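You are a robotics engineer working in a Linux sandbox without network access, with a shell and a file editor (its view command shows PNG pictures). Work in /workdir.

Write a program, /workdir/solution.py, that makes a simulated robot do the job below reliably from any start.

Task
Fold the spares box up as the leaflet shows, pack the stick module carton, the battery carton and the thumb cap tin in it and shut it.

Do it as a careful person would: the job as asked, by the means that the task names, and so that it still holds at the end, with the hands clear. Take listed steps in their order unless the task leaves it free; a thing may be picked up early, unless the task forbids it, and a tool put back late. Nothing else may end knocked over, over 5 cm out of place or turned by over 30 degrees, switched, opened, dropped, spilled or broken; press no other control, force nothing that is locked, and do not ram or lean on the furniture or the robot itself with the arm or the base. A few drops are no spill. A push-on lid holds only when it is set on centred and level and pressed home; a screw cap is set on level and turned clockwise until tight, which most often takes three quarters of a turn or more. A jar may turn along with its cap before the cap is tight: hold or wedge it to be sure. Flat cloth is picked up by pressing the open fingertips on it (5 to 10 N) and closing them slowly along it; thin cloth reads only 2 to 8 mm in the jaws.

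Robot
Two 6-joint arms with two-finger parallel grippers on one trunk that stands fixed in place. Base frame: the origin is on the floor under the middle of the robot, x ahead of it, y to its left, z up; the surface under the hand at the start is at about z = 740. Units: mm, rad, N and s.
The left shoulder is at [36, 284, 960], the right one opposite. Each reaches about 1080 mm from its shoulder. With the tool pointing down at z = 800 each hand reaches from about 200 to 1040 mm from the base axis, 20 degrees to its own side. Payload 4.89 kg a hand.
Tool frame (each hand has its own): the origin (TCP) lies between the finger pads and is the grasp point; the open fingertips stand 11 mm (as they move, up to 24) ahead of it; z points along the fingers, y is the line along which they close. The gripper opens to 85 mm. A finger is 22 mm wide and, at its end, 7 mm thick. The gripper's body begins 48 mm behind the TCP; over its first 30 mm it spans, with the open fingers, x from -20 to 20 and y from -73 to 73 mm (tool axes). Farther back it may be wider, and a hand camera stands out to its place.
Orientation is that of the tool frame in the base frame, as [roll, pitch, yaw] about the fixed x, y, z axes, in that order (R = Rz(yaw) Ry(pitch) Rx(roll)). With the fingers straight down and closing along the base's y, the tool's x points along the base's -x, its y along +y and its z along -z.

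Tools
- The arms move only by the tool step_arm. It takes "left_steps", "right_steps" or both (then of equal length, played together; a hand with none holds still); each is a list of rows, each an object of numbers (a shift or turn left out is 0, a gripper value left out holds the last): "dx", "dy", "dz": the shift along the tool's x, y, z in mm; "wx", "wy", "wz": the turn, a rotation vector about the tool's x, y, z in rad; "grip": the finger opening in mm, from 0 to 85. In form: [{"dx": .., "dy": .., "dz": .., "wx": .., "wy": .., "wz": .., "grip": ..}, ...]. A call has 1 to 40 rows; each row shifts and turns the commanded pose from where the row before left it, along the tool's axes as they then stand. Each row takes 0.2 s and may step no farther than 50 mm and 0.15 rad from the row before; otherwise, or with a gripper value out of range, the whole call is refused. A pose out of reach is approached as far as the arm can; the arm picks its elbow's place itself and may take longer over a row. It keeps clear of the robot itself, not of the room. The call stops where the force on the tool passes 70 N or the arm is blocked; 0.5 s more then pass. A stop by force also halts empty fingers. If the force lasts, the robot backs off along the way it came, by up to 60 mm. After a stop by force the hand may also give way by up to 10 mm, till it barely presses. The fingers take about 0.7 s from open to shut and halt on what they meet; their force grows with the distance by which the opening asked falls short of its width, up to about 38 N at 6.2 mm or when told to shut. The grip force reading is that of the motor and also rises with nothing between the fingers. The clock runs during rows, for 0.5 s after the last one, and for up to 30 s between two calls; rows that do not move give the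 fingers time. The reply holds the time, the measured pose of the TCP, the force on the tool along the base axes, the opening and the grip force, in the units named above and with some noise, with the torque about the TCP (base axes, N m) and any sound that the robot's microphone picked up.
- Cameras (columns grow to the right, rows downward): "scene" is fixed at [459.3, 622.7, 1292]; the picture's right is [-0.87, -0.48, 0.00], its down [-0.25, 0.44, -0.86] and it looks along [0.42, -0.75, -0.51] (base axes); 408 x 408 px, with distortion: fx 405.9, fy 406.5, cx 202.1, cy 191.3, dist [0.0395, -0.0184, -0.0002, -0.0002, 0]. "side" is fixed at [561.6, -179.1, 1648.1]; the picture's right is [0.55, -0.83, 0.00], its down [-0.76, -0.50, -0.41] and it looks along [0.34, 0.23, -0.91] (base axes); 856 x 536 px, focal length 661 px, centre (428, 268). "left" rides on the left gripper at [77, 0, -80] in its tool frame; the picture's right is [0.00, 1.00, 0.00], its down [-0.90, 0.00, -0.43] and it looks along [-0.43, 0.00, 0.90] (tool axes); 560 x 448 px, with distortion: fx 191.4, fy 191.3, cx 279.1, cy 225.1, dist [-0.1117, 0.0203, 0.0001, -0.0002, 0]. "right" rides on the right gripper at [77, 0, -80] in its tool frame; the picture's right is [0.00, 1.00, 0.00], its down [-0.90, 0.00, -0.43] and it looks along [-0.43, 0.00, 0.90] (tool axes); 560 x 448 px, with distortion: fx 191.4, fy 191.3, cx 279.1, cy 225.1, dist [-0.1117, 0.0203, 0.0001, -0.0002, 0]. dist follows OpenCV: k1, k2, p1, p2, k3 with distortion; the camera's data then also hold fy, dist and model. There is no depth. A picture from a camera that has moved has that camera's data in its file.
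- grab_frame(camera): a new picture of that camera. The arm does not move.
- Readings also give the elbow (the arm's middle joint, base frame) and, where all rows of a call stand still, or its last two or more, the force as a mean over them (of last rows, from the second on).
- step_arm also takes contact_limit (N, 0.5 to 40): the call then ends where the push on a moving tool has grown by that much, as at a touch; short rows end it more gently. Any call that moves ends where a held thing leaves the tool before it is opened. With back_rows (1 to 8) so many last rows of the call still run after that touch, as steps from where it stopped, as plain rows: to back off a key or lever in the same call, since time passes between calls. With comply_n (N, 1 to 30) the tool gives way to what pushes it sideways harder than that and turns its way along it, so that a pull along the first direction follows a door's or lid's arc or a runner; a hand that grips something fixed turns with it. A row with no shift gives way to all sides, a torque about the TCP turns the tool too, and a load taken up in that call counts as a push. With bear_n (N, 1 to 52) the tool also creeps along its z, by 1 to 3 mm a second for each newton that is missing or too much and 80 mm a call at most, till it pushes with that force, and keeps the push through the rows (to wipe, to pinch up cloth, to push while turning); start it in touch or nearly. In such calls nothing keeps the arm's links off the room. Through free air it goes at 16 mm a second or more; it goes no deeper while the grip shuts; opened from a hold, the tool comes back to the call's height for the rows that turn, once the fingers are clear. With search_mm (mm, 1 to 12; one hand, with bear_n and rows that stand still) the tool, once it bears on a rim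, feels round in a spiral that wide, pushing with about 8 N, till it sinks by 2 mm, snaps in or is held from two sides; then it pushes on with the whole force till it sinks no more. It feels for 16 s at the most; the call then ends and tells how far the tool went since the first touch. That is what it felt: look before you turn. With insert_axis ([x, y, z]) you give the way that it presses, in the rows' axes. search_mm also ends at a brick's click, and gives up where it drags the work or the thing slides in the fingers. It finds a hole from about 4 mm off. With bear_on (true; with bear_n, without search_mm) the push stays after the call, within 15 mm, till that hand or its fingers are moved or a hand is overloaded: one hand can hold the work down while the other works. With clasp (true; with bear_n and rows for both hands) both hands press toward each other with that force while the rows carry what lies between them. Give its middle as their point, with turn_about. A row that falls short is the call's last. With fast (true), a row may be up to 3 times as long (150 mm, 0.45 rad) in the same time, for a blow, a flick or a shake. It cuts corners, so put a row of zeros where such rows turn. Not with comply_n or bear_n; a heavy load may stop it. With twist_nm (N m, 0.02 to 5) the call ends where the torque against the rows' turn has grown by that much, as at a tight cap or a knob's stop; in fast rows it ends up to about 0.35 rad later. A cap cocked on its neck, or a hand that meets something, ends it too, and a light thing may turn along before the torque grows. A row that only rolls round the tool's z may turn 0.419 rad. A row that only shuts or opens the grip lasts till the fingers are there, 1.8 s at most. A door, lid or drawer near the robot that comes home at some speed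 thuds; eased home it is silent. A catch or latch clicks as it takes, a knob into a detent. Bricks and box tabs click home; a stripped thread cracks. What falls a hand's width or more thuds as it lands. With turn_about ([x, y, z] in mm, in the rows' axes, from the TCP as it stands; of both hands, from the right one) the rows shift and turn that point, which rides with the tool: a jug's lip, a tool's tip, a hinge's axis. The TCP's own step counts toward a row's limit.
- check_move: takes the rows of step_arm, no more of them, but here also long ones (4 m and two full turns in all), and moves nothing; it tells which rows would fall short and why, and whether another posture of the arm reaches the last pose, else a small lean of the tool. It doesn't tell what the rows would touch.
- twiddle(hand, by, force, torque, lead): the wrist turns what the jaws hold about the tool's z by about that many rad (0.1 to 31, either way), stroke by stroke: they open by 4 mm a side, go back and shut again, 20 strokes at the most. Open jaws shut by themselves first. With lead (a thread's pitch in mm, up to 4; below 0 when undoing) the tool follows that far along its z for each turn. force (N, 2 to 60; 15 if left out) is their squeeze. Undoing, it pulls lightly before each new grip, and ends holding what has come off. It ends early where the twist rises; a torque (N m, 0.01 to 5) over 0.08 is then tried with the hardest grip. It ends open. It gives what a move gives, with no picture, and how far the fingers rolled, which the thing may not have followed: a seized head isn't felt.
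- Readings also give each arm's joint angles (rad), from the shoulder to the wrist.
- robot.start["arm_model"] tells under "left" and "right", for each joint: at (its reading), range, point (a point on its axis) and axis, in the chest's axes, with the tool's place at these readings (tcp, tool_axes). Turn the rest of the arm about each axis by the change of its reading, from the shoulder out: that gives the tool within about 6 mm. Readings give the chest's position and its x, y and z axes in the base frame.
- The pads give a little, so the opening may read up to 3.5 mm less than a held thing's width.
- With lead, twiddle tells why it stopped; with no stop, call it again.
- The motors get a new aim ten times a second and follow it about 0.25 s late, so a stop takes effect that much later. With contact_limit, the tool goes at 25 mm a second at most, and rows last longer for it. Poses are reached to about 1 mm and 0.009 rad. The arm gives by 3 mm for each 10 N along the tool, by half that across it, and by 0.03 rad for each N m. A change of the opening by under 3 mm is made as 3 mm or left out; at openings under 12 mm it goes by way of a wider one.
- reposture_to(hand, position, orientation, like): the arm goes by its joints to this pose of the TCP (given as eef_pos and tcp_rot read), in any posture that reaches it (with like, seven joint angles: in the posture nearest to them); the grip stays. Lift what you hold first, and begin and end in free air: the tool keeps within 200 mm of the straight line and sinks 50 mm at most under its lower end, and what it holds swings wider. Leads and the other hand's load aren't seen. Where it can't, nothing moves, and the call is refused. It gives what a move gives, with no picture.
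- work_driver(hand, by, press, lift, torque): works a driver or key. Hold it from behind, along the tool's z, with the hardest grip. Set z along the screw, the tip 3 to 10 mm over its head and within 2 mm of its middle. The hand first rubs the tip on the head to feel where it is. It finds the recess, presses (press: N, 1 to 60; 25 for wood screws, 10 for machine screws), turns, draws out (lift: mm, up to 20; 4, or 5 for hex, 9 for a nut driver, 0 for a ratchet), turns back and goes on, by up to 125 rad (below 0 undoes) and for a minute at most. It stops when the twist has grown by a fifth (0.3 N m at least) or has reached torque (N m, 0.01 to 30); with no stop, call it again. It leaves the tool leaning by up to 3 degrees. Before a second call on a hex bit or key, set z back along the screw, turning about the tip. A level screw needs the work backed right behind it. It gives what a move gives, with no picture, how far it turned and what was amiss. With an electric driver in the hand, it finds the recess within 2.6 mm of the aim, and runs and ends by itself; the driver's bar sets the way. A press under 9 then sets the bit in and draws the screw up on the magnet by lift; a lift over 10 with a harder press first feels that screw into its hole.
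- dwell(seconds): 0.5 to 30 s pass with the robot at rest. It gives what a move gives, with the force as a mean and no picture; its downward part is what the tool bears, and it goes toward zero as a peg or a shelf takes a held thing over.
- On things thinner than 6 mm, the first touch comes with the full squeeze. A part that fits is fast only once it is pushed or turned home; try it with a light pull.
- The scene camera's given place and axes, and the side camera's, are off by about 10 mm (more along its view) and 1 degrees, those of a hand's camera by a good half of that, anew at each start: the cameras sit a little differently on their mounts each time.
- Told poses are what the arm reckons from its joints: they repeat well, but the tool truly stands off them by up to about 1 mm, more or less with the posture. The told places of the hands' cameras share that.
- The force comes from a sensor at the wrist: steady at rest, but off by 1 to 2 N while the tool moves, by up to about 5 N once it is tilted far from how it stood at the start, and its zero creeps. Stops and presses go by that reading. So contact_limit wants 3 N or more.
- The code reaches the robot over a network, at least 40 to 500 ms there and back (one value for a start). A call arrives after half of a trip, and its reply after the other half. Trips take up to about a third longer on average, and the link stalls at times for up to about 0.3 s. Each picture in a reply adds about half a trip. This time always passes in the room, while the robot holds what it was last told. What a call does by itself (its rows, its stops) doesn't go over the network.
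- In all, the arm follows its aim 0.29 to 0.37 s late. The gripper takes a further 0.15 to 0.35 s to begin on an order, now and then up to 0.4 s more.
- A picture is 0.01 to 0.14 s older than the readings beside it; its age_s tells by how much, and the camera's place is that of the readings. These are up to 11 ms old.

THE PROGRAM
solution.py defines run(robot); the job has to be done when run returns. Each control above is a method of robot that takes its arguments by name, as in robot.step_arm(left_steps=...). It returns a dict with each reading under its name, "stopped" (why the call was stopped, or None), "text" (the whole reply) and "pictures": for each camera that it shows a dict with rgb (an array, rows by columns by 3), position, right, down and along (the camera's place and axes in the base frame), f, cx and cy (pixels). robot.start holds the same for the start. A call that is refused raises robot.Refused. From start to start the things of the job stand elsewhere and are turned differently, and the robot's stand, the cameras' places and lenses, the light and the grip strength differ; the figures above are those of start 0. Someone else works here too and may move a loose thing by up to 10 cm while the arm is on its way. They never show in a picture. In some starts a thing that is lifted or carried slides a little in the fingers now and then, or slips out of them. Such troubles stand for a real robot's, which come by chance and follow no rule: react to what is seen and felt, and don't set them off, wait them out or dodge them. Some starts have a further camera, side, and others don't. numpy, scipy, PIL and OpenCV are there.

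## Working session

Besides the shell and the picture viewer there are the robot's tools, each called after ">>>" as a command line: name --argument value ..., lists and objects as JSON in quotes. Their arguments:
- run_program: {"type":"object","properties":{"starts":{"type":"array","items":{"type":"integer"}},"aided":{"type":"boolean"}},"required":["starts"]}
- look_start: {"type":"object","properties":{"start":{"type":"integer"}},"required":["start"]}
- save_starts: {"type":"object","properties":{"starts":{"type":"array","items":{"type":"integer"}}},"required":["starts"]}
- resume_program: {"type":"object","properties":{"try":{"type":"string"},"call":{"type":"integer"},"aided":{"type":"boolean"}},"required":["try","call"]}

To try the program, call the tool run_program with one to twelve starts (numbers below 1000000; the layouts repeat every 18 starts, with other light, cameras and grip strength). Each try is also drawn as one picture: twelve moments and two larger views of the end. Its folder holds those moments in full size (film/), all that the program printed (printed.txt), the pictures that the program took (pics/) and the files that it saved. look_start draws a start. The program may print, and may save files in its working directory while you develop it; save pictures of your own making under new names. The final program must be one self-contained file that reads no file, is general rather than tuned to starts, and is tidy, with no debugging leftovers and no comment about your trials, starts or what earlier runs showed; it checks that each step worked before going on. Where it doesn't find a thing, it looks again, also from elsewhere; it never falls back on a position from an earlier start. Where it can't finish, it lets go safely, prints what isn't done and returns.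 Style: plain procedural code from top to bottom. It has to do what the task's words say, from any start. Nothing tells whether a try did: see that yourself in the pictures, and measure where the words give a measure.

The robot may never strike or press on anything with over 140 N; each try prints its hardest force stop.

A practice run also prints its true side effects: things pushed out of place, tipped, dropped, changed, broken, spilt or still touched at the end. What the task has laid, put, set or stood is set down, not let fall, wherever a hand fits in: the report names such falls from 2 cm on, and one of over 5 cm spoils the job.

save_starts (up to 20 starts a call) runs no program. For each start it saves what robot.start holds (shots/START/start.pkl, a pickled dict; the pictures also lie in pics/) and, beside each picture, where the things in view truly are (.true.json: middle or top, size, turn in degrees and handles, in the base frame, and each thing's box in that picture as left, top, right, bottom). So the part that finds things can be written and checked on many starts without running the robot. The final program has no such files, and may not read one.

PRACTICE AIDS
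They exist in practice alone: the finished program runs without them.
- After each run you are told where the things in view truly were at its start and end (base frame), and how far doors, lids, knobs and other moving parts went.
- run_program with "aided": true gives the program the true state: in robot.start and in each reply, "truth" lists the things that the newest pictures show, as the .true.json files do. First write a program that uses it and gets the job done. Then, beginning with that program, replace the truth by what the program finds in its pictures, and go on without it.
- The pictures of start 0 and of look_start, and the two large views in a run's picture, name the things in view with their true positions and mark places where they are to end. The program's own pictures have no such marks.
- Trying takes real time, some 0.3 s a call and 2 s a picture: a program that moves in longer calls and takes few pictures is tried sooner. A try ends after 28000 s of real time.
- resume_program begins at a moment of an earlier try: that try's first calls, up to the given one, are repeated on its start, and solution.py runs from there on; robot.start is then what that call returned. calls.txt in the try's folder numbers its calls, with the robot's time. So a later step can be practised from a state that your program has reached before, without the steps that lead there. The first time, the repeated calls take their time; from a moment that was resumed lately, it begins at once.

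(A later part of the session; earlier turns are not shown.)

View /workdir/v/a.png

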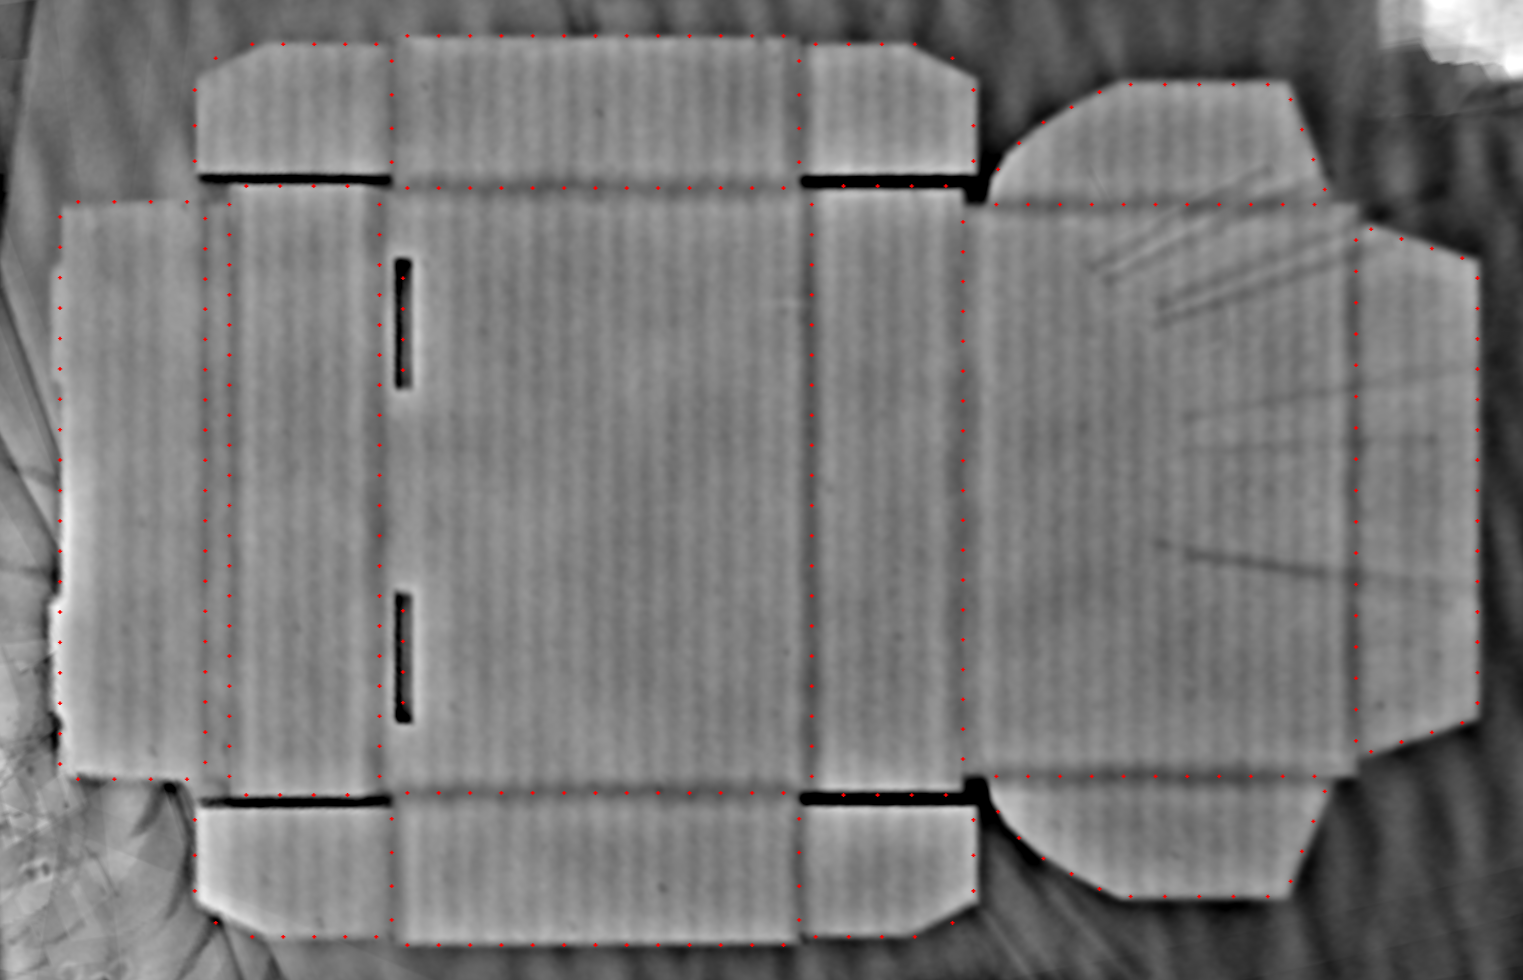

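```bash
cd /workdir && ls && wc -l src/*.py && cat mk
```

```text
L
L2
L3
L4
__pycache__
arms.py
base.py
dev.py
e1.py
e2.py
e3.py
kin.py
mk
mont.py
p1.py
p2.py
p3.py
p4.py
p4_ok.py
pics
r.py
runs
shots
solution.py
src
start0
t.py
v
vt.py
   76 src/a_head.py
  164 src/b_move.py
  288 src/c_vision.py
  438 src/d_fold.py
   31 src/dev_cheat.py
    3 src/dev_r.py
   77 src/dev_truth.py
  186 src/e_pack.py
 1263 total
#!/bin/bash
cd /workdir/src; out=""; for f in "$@"; do out="$out $f.py"; done; cat $out > ../solution.py; python3 -m py_compile ../solution.py
```

```bash
cd /workdir && cat src/a_head.py src/b_move.py
```

```text
"""Folds the spares box, packs the two cartons and the tin in it and shuts it.

Box frame: the origin lies on the table under the middle of the box's floor, u points
to the lid, v to the left of u and z up. A side or a hand is +1 (left) or -1 (right).
Lengths are in mm, angles in degrees and forces in N.
"""
import re
from types import SimpleNamespace

import cv2
import numpy as np
from scipy.optimize import least_squares
from scipy.spatial.transform import Rotation

HAND = {1: "left", -1: "right"}
BOTH = (1, -1)
DOWN = np.diag([-1.0, 1.0, -1.0])
SHOULDER = np.array([36.0, 284.0])
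LENS = np.array([77.0, 0.0, -80.0])

# The die-cut: hinges and edges as distances from the middle of the floor.
CARD = 2.5
SIDE_HINGE, SIDE_WIDTH = 86.4, 43.5
EAR_HINGE = 58.2
FRONT_HINGE, FRONT_HEIGHT, TOP_WIDTH, INNER_HEIGHT = -61.7, 42.9, 6.9, 41.5
BACK_HINGE, BACK_HEIGHT, LID_LENGTH = 61.8, 43.2, 112.3
WING_HINGE, WING_WIDTH = 81.7, 34.3
TUCK_HINGE, TUCK_LENGTH = 217.3, 34.7
RIM = 45.4
LOCKED = {("front", 0): 89.5, ("top", 0): 92, ("inner", 0): 87}
ROLLED = {("front", 0): 51, ("top", 0): 42, ("inner", 0): 63}
SHUT = {("back", 0): 87, ("lid", 0): 93, ("flap", 0): 86}

# The things to pack: length, width and height, and the place (u, v) of each in the box.
ITEMS = {
    "stick module carton": SimpleNamespace(size=(50, 42, 20), round=False, slot=(7, 50)),
    "battery carton": SimpleNamespace(size=(56, 36, 18), round=False, slot=(7, 3)),
    "thumb cap tin": SimpleNamespace(size=(48, 48, 20), round=True, slot=(7, -47)),
}

# What is known at present: readings, aims of the hands, table, box pose and fold angles.
S = SimpleNamespace()


def sin(deg):
    return np.sin(np.radians(deg))


def cos(deg):
    return np.cos(np.radians(deg))


def ray(deg):
    return np.array([cos(deg), sin(deg)])


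def rot(axis, deg):
    return Rotation.from_euler(axis, deg, degrees=True).as_matrix()


def wrap(deg, period=360):
    return (deg + period / 2) % period - period / 2


def box_axes():
    return rot("z", S.box[2])


def to_base(points):
    return np.r_[S.box[:2], S.table] + np.asarray(points, float) @ box_axes().T


def to_box(points):
    return (np.asarray(points, float) - np.r_[S.box[:2], S.table]) @ box_axes()


# ---------------------------------------------------------------- moving

def call(name, **args):
    reply = getattr(S.robot, name)(**args)
    if "left_eef_pos" in reply:
        S.now = reply
    return reply


def measured(s):
    angles = S.now[HAND[s] + "_tcp_rot"]
    return np.array(S.now[HAND[s] + "_eef_pos"], float), Rotation.from_euler("xyz", angles).as_matrix()


def opening(s):
    return S.now[HAND[s] + "_width"]


def force(s):
    """The force on the tool, in the box's axes."""
    return np.array(S.now[HAND[s] + "_ft_force"]) @ box_axes()


def reach(width):
    """How far the fingertips stand ahead of the TCP at this opening."""
    return np.sqrt(57.15 ** 2 - (width / 2 - 5.7) ** 2) - 33.5


def fingertip(width=0, x=0, pad=0, up=0):
    """A tool point at the fingertips: x across them, on the +y or -y pad, so far up it."""
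    return np.array([x, pad * width / 2, reach(width) - up])


def aim(place, axes, grip=None, point=fingertip()):
    """The waypoint that brings a tool point to a place; place and axes are the box's."""
    axes = box_axes() @ axes
    return to_base(place) - axes @ point, axes, grip


def where(s, point=fingertip()):
    position, axes = measured(s)
    return to_box(position + axes @ point)


def sideways(s):
    """Fingers down, closing along u, with the camera on the hand's own side."""
    return rot("z", -90 * s) @ DOWN


def backwards(lean):
    """Fingers down, closing along v, with the camera and the wrist toward +u."""
    return rot("y", lean) @ rot("z", 180) @ DOWN


def leaning(toward, deg):
    """The turn that moves the wrist of an upright tool toward a level direction."""
    return Rotation.from_rotvec(np.radians(deg) * np.array([-toward[1], toward[0], 0.0])).as_matrix()


def plan_rows(paths, speed, turn):
    """Rows for the hands' waypoints, played together, and the waypoint that each row heads for."""
    at = {s: S.aim[s] for s in paths}
    rows, heading = {s: [] for s in paths}, []
    for i in range(max(len(path) for path in paths.values())):
        goal = {s: path[min(i, len(path) - 1)] for s, path in paths.items()}
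        spin = {s: Rotation.from_matrix(at[s][1].T @ goal[s][1]).as_rotvec() for s in paths}
        seconds = max(max(np.linalg.norm(goal[s][0] - at[s][0]) / speed, np.linalg.norm(spin[s]) / turn)
                      for s in paths)
        count = max(1, int(np.ceil(seconds / 0.2)))
        heading += [i] * count
        for s in paths:
            position, axes = at[s]
            for _ in range(count):
                step = np.r_[(goal[s][0] - position) @ axes, spin[s]] / count
                row = dict(zip(("dx", "dy", "dz", "wx", "wy", "wz"), step.tolist()))
                if goal[s][2] is not None:
                    row["grip"] = float(goal[s][2])
                rows[s].append(row)
                axes = axes @ Rotation.from_rotvec(spin[s] / count).as_matrix()
            at[s] = goal[s][:2]
    return rows, heading


def move(paths, speed=150, turn=0.6, settle=False, **options):
    """Takes the hands through their waypoints and tells how that ended.

    It returns "done", "touched" (with contact_limit) or "lost" (a carried thing is gone).
    With settle, the next move starts from where the hands are found to be.
    """
    rows, heading = plan_rows(paths, speed, turn)
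    for first in range(0, len(heading), 40):
        steps = {HAND[s] + "_steps": rows[s][first:first + 40] for s in paths}
        reply = call("step_arm", **steps, **options)
        if not reply["stopped"]:
            continue
        S.aim = {s: measured(s) for s in BOTH}
        if "as much as was asked" in reply["stopped"]:
            return "touched"
        if "left the tool" not in reply["stopped"]:
            raise RuntimeError("a hand was stopped: " + reply["stopped"])
        if S.carried:
            return "lost"
        row = re.search(r"stopped in row (\d+)", reply["text"])
        done = heading[min(first + int(row.group(1)) - 1, len(heading) - 1)] if row else -1
        return move({s: path[min(done, len(path) - 1):] for s, path in paths.items()},
                    speed, turn, settle, **options)
    for s, path in paths.items():
        S.aim[s] = measured(s) if settle else path[-1][:2]
    return "done"


def go(s, path, **options):
    return move({s: path}, **options)


def reaches(s, waypoint):
    rows, _ = plan_rows({s: [waypoint]}, 500, 2)
    return "fall short" not in call("check_move", **{HAND[s] + "_steps": rows[s]})["text"]


def shifted(s, step, grip=None):
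    position, axes = S.aim[s]
    return position + box_axes() @ np.array(step, float), axes, grip


def wait(s, rows=3, grip=None, **options):
    return go(s, [shifted(s, (0, 0, 0), grip)] * rows, **options)


def raised(s, height, grip=None):
    """The waypoint straight above the hand, with the TCP at least this far over the table."""
    return shifted(s, (0, 0, max(0, S.table + height - S.aim[s][0][2])), grip)


def bear_down(s, newtons):
    """Presses down from just above a surface and keeps the push until the hand moves on."""
    way = np.array([-0.2, 0, -0.98]) @ S.aim[s][1]
    wait(s, 6, bear_n=newtons, bear_on=True, insert_axis=way.tolist(), settle=True)


def lift_off(s, by=35):
    go(s, [shifted(s, (0, 0, by))] * 3, settle=True)


def step_aside(s, height=95, distance=160):
    """Lifts the hand over the box's walls and takes it out to its own side."""
    above, axes, _ = raised(s, height)
    beside = above.copy()
    beside[1] = S.box[1] + s * max(s * (above[1] - S.box[1]), distance)
    go(s, [(above, axes, None), (beside, axes, None)])


def push(s, way, newtons, zero, first, most):
    """Pushes along a way in short steps until the force at rest is reached; returns that force."""
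    way, step, gone = np.array(way, float), first, 0
    while True:
        go(s, [shifted(s, way * step)] * 2, speed=20)
        gone += step
        felt = (zero - force(s)) @ way
        if felt > 0.8 * newtons or gone >= most:
            return felt
        step = float(np.clip((newtons - felt) / 2.4, 0.5, 4))
```

```bash
cd /workdir && cat src/c_vision.py vt.py
```

```text
# ---------------------------------------------------------------- seeing the box

def die_cut():
    """The hinged panels, parents first: parent, crease and cut edges, as they lie in the flat blank."""
    def both_ways(*half):
        return [(u, -v) for u, v in half[::-1]] + list(half)

    def across(u, half_width):
        return both_ways((u, half_width))

    def two_edges(*edge):
        return [edge, [(u, -v) for u, v in edge]]

    top, inner = FRONT_HINGE - FRONT_HEIGHT, FRONT_HINGE - FRONT_HEIGHT - TOP_WIDTH
    lid, rim = BACK_HINGE + BACK_HEIGHT, SIDE_HINGE + SIDE_WIDTH
    panels = {
        ("front", 0): (FLOOR, across(FRONT_HINGE, 86), two_edges((-66, 87), (top, 87))),
        ("top", 0): (("front", 0), across(top, 86), two_edges((top, 87), (inner, 87))),
        ("inner", 0): (("top", 0), across(inner, 82), [both_ways((-153, 82.5), (inner, 82.5))]),
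        ("back", 0): (FLOOR, across(BACK_HINGE, 86), two_edges((66, 87), (lid, 87))),
        ("lid", 0): (("back", 0), across(lid, 81), two_edges((210, WING_HINGE), (TUCK_HINGE, WING_HINGE))),
        ("flap", 0): (("lid", 0), across(TUCK_HINGE, 76), [both_ways((252, 65), (TUCK_HINGE, 76))]),
    }
    for s in BOTH:
        for name, parent, crease, edge in (
                ("side", FLOOR, [(-EAR_HINGE, SIDE_HINGE), (EAR_HINGE, SIDE_HINGE)],
                 [(-EAR_HINGE, rim), (EAR_HINGE, rim)]),
                ("front ear", ("side", s), [(-EAR_HINGE, 89), (-EAR_HINGE, 127.5)],
                 [(-EAR_HINGE, 127.5), (-102.5, 127.5), (-114.5, 119.5), (-114.5, 89)]),
                ("back ear", ("side", s), [(EAR_HINGE, 89), (EAR_HINGE, 127.5)],
                 [(EAR_HINGE, 127.5), (96, 127.5), (108, 119.5), (108, 89)]),
                ("wing", ("lid", 0), [(110, WING_HINGE), (210, WING_HINGE)],
                 [(110, WING_HINGE), (112, 88), (124, 103), (148, 116), (197, 116), (210, WING_HINGE)])):
            panels[name, s] = parent, np.multiply(crease, (1, s)), [np.multiply(edge, (1, s))]
    return panels


def model_of(panels):
    """Hinges and outlines of the panels, and marks to look for along their creases, edges and slots."""
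    model = SimpleNamespace(keys=[FLOOR] + list(panels), parent=[0], pivot=[None], axis=[None], outline=[None])
    marks = []

    def mark(index, kind, start, end, middle):
        start, end = np.array(start, float), np.array(end, float)
        length = np.linalg.norm(end - start)
        along = (end - start) / length
        outward = np.array([along[1], -along[0]])
        outward *= np.sign(outward @ (start - middle))
        count = int(length / 8.5)
        for i in range(count):
            marks.append(np.r_[index, kind, start + (end - start) * (i + 0.5) / count, 0, along, 0, outward, 0])
        return outward

    for s in BOTH:
        mark(0, SLOT, (-55, 30 * s), (-55, 65 * s), (0, 0))
    for index, (parent, crease, edges) in enumerate(panels.values(), 1):
        outline = cv2.convexHull(np.vstack([crease] + edges).astype(np.float32))[:, 0].astype(float)
        inward = mark(index, CREASE, *crease, outline.mean(0))
        for edge in edges:
            for start, end in zip(edge[:-1], edge[1:]):
                mark(index, CUT, start, end, outline.mean(0))
        model.parent.append(model.keys.index(parent))
        model.pivot.append(np.r_[crease[0], 0])
        model.axis.append(np.array([-inward[1], inward[0], 0]))
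        model.outline.append(outline)
    marks = np.array(marks)
    model.panel, model.kind = marks[:, 0].astype(int), marks[:, 1].astype(int)
    model.point, model.along, model.outward = marks[:, 2:5], marks[:, 5:8], marks[:, 8:11]
    return model


FLOOR = ("floor", 0)
SLOT, CREASE, CUT = range(3)
LINE, STEP, FLUTES = range(3)
MODEL = model_of(die_cut())


def panel_poses(fold):
    axes, origins = [np.eye(3)], [np.array([0, 0, CARD / 2])]
    turns = Rotation.from_rotvec([np.radians(fold[key]) * axis
                                  for key, axis in zip(MODEL.keys[1:], MODEL.axis[1:])]).as_matrix()
    for parent, pivot, turn in zip(MODEL.parent[1:], MODEL.pivot[1:], turns):
        origins.append(origins[parent] + axes[parent] @ (pivot - turn @ pivot))
        axes.append(axes[parent] @ turn)
    return np.array(axes), np.array(origins)


def posed(poses, panel, vectors, points=False):
    """Vectors or points of the flat blank as they stand in the folded box."""
    return np.einsum("nij,nj->ni", poses[0][panel], vectors) + (poses[1][panel] if points else 0)


def camera(view, mount=None):
    """The place and the axes of a view's camera, with the error of its mount taken out."""
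    mount = S.mount[view.hand] if mount is None else mount
    turn = Rotation.from_rotvec(np.radians(mount[3:])).as_matrix()
    return view.place + view.axes @ mount[:3], view.axes @ turn


def project(view, points, mount=None):
    """The pixels of points of the base frame."""
    place, axes = camera(view, mount)
    x, y, z = np.moveaxis((points - place) @ axes, -1, 0)
    z = np.maximum(z, np.hypot(x, y) / 2.4 + 1e-6)
    x, y = x / z, y / z
    k1, k2, p1, p2, k3 = view.dist
    r2 = x * x + y * y
    scale = 1 + r2 * (k1 + r2 * (k2 + r2 * k3))
    return np.stack([x * scale + 2 * p1 * x * y + p2 * (r2 + 2 * x * x),
                     y * scale + 2 * p2 * x * y + p1 * (r2 + 2 * y * y)], -1) * view.focal + view.centre


def sample(image, pixels):
    """The image's values at whole pixels, and zero outside it."""
    x, y = np.moveaxis(np.rint(pixels).astype(int), -1, 0)
    inside = (x >= 0) & (x < image.shape[1]) & (y >= 0) & (y < image.shape[0])
    return image[y * inside, x * inside] * inside


def view_from(s, picture):
    light = np.log(picture["rgb"].astype(np.float32) + 8)
    return SimpleNamespace(
        hand=s, light=light, place=np.array(picture["position"], float),
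        axes=np.array([picture[axis] for axis in ("right", "down", "along")], float).T,
        focal=np.array([picture["f"], picture.get("fy", picture["f"])]),
        centre=np.array([picture["cx"], picture["cy"]]), dist=picture.get("dist", np.zeros(5)))


def take_view(s):
    return view_from(s, call("grab_frame", camera=HAND[s])["pictures"][HAND[s]])


def with_cues(view):
    """Adds how much each pixel looks like a dark line, a step or a fluted edge, in twelve directions."""
    bright, pale = view.light[..., :2].mean(2), view.light[..., 2] - view.light[..., 0]
    smooth = cv2.GaussianBlur(np.dstack([bright, pale]), (0, 0), 1.2)
    warm = smooth[..., 1] < np.percentile(smooth[..., 1], 85) - 0.25
    black = (smooth[..., 0] < np.median(smooth[..., 0][warm]) - 0.95) & ~warm
    hands = cv2.dilate(cv2.morphologyEx(black.astype(np.uint8), cv2.MORPH_OPEN, np.ones((5, 5))), np.ones((9, 9)))
    view.clear = hands == 0
    view.clear[:3], view.clear[-3:], view.clear[:, :3], view.clear[:, -3:] = False, False, False, False
    slope = [cv2.Sobel(cv2.GaussianBlur(bright, (0, 0), 0.7), -1, dx, 1 - dx, ksize=1) / 2 for dx in (1, 0)]
    y, x = np.mgrid[-10:11, -10:11]
    view.cues = np.zeros((3, 12) + bright.shape, np.float32)
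    for i in range(12):
        across, along = x * cos(15 * i) + y * sin(15 * i), y * cos(15 * i) - x * sin(15 * i)

        def bell(width):
            weights = np.exp(-across ** 2 / (2 * width ** 2) - along ** 2 / 32)
            return weights / weights.sum()

        line = cv2.filter2D(bright, -1, bell(3.2) - bell(1.2))
        edge = across * bell(1.1) / np.abs(across * bell(1.1)).sum() * 2
        step = np.hypot(cv2.filter2D(pale, -1, edge) / 0.05, cv2.filter2D(bright, -1, edge) / 0.12)
        ripple = slope[1] * cos(15 * i) - slope[0] * sin(15 * i)
        flutes = cv2.filter2D(np.abs(ripple), -1, bell(1.0)) - np.abs(cv2.filter2D(ripple, -1, bell(1.0)))
        for cue, strength in ((LINE, np.maximum(line, 0) / 0.014), (STEP, step), (FLUTES, flutes / 0.03)):
            view.cues[cue, i] = strength ** 2 / (1 + strength ** 2) * view.clear
    return view


def visible_marks(view, box, fold):
    """The marks that this view can show: their panels, places and directions, and the cue of each."""
    poses, panel = panel_poses(fold), MODEL.panel
    eye = (camera(view)[0] - np.r_[box[:2], S.table]) @ rot("z", box[2])
    middle = posed(poses, panel, MODEL.point, True)
    sight = (eye - middle) / np.linalg.norm(eye - middle, axis=1)[:, None]
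    face, other = poses[0][panel, :, 2], poses[0][np.array(MODEL.parent)[panel], :, 2]
    facing, bend = np.sign((face * sight).sum(1)), (face * other).sum(1)
    valley = (facing > 0) & ((other * sight).sum(1) > 0)
    end_on = (posed(poses, panel, MODEL.outward) * sight).sum(1) > 0.62

    cue = np.where(MODEL.kind == CUT, STEP, LINE)
    offset = face * facing[:, None] * CARD / 2
    fluted = (MODEL.kind == CUT) & end_on & (np.abs(MODEL.along[:, 0]) > 0.7)
    cue[fluted], offset[fluted] = FLUTES, 0
    corner = (MODEL.kind == CREASE) & (bend < cos(25))
    cue[corner] = STEP
    offset[corner] = ((face + other) * (np.where(valley, 1, -1) / (1.2 + bend))[:, None] * CARD / 2)[corner]

    points, shown = middle + offset, np.ones(len(panel), bool)
    for index, outline in enumerate(MODEL.outline[1:], 1):
        start, end = (points - poses[1][index]) @ poses[0][index], (eye - poses[1][index]) @ poses[0][index]
        part = start[:, 2] / (start[:, 2] - end[2] + 1e-9)
        hit = (start + part[:, None] * (end - start))[:, None, :2] - outline
        sides = np.roll(outline, -1, 0) - outline
        inside = (sides[:, 0] * hit[..., 1] - sides[:, 1] * hit[..., 0] > -np.hypot(*sides.T)).all(1)
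        own = (panel == index) | (MODEL.kind == CREASE) & (np.array(MODEL.parent)[panel] == index)
        shown &= own | ~(inside & (part > 0.004) & (part < 1))
    flat = MODEL.point + np.einsum("nji,nj->ni", poses[0][panel], offset)
    return SimpleNamespace(panel=panel[shown], point=flat[shown], along=MODEL.along[shown], cue=cue[shown])


def mark_pixels(view, marks, box, fold, mount=None, shift=np.zeros(3)):
    """Where the marks fall in the picture, and the directions across them there."""
    poses, axes = panel_poses(fold), rot("z", box[2])
    points = posed(poses, marks.panel, marks.point, True) @ axes.T + np.r_[box[:2], S.table] + shift
    pixels = project(view, points, mount)
    along = project(view, points + posed(poses, marks.panel, marks.along) @ axes.T, mount) - pixels
    return pixels, along[..., ::-1] * (1, -1) / (np.linalg.norm(along, axis=-1, keepdims=True) + 1e-9)


def cue_at(view, marks, pixels, across):
    """How well each mark shows at these pixels."""
    turn = np.rint(np.degrees(np.arctan2(across[..., 1], across[..., 0])) / 15).astype(int) % 12
    rows, columns = view.clear.shape
    x, y = np.clip(pixels[..., 0], 0, columns - 2), np.clip(pixels[..., 1], 0, rows - 2)
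    return sum(view.cues[marks.cue, turn, y.astype(int) + j, x.astype(int) + i]
               * np.abs(1 - i - x % 1) * np.abs(1 - j - y % 1) for i in (0, 1) for j in (0, 1))


def evidence(view, box, fold):
    """How much the picture speaks for this state of the box: the sum over its marks, and their count."""
    marks = visible_marks(view, box, fold)
    pixels, across = mark_pixels(view, marks, box, fold)
    strength = cue_at(view, marks, pixels + np.array([-1, 0, 1])[:, None, None] * across, across).max(0)
    clear = sample(view.clear, pixels)
    return (strength - 0.4)[clear].sum(), clear.sum()


def search_pose(view, box, fold, distance, angle, step):
    """The box pose near a given one whose marks show best."""
    grid = np.arange(-distance, distance + 0.1, step)
    shifts = np.stack(np.meshgrid(grid, grid, 0), -1).reshape(-1, 1, 3)
    marks = visible_marks(view, box, fold)
    best = -np.inf, box
    for turn in np.arange(-angle, angle + 0.1, step / 2):
        pixels, across = mark_pixels(view, marks, box + (0, 0, turn), fold, shift=shifts)
        score = (cue_at(view, marks, pixels, across) - 0.25 * sample(view.clear, pixels)).sum(1)
        if score.max() > best[0]:
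            best = score.max(), box + np.r_[shifts[score.argmax(), 0, :2], turn]
    return best[1]


def match(view, box, fold, radius):
    """Finds each visible mark in the picture, within so many pixels across it."""
    marks = visible_marks(view, box, fold)
    pixels, marks.across = mark_pixels(view, marks, box, fold)
    offsets = np.arange(-radius, radius + 0.1, 0.25)
    strength = cue_at(view, marks, pixels + offsets[:, None, None] * marks.across, marks.across)
    strength = strength / (1.05 - strength)
    peak = (strength * np.exp(-(offsets[:, None] / radius) ** 2 / 3)).argmax(0)
    height = strength[peak, np.arange(len(peak))]
    weights = np.maximum(strength - 0.6 * height, 0) * (np.abs(offsets[:, None] - offsets[peak]) < 2.1) + 1e-9
    marks.target = pixels + (offsets @ weights / weights.sum(0))[:, None] * marks.across
    marks.weight = np.sqrt(height / (1 + height)) * (height > 0.3) * (peak > 0) * (peak < len(offsets) - 1)
    return marks


def fit(views, matches, box, fold, fold_play=0, mounts=False):
    """The box pose that lays the marks on their matches; fold angles and camera mounts may give as well."""
    keys = MODEL.keys[1:] if fold_play else []

    def unpack(values):
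        angles = {key: fold[key] + change for key, change in zip(keys, values[3:])}
        return values[:3], {**fold, **angles}, dict(zip(BOTH, values[-12:].reshape(2, 6))) if mounts else S.mount

    def misfit(values):
        pose, angles, mount = unpack(values)
        errors = np.concatenate([
            ((mark_pixels(view, marks, pose, angles, mount[view.hand])[0] - marks.target) * marks.across).sum(1)
            * marks.weight for view, marks in zip(views, matches)])
        return np.r_[np.sign(errors) * np.sqrt(np.log1p((errors / 0.7) ** 2)), (values - start) / play]

    start = np.r_[box, np.zeros(len(keys) + 12 * mounts)]
    play = np.r_[30, 30, 10, [fold_play if abs(fold[key]) > 4 else 0.2 for key in keys],
                 [2, 2, 2, 0.25, 0.25, 0.25] * 2 * mounts]
    first = start + np.r_[np.zeros(len(start) - 12), S.mount[1], S.mount[-1]] if mounts else start
    return unpack(least_squares(misfit, first, x_scale=np.minimum(play, 1), max_nfev=12).x)


def refine(views, box, fold, fold_play=0):
    angles = fold
    for radius in (5, 3, 2):
        box, angles, _ = fit(views, [match(view, box, angles, radius) for view in views], box, fold, fold_play)
    return box, angles


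def calibrate(views, boxes):
    """Finds the cameras' mounts and the flat blank's pose from several views of it."""
    box = np.median(boxes, 0)
    for radius in (6, 5, 3, 2, 2):
        matches = [match(view, pose, S.fold, radius) for view, pose in zip(views, boxes)]
        box, _, S.mount = fit(views, matches, box, S.fold, mounts=True)
        boxes = [box] * len(views)
    return box


import pickle,glob,time,sys
from PIL import Image
for f in ('a_head','b_move','c_vision'): exec(open(f'/workdir/src/{f}.py').read())
np.set_printoptions(suppress=True,precision=1,linewidth=200)
S.table=740.
def recs(run): return [pickle.load(open(f,'rb')) for f in sorted(glob.glob(f'/workdir/runs/{run}/look_*.pkl'))]
def V(r): return with_cues(view_from(r['s'],r['pic']))
FLAT={k:0. for k in MODEL.keys[1:]}
def draw(r,v,box,fold,sc=2):
    im=cv2.resize(r['pic']['rgb'],None,fx=sc,fy=sc,interpolation=cv2.INTER_CUBIC)
    m=visible_marks(v,box,fold); p,a=mark_pixels(v,m,box,fold); c=cue_at(v,m,p,a); cl=sample(v.clear,p)
    for q,k,x,ok in zip(p,m.cue,c,cl):
        col=[(0,0,255),(0,160,0),(255,0,255)][k] if x>.4 else (255,0,0)
        if ok: cv2.circle(im,tuple(int(t) for t in (q+.5)*sc*8-4),10,col,-1,cv2.LINE_AA,3)
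    return im
def calib(run,verbose=True):
    R=[r for r in recs(run) if r['tag']=='m'][:8]; R=R[2:8] if R[1]['s']==-1 else R[:6]
    S.mount={s:np.zeros(6) for s in BOTH}; S.fold=dict(FLAT); vs=[V(r) for r in R]; t=time.time()
    bs=[refine([v],search_pose(v,r['box']+(3,-3,1),FLAT,14,3,2),FLAT)[0] for v,r in zip(vs,R)]
    b=calibrate(vs,bs)
    if verbose: print(run,'err',b-R[0]['box'],S.mount,[ '%.2f'%np.divide(*evidence(v,b,FLAT)) for v in vs],round(time.time()-t,1))
    return R,vs,b
```

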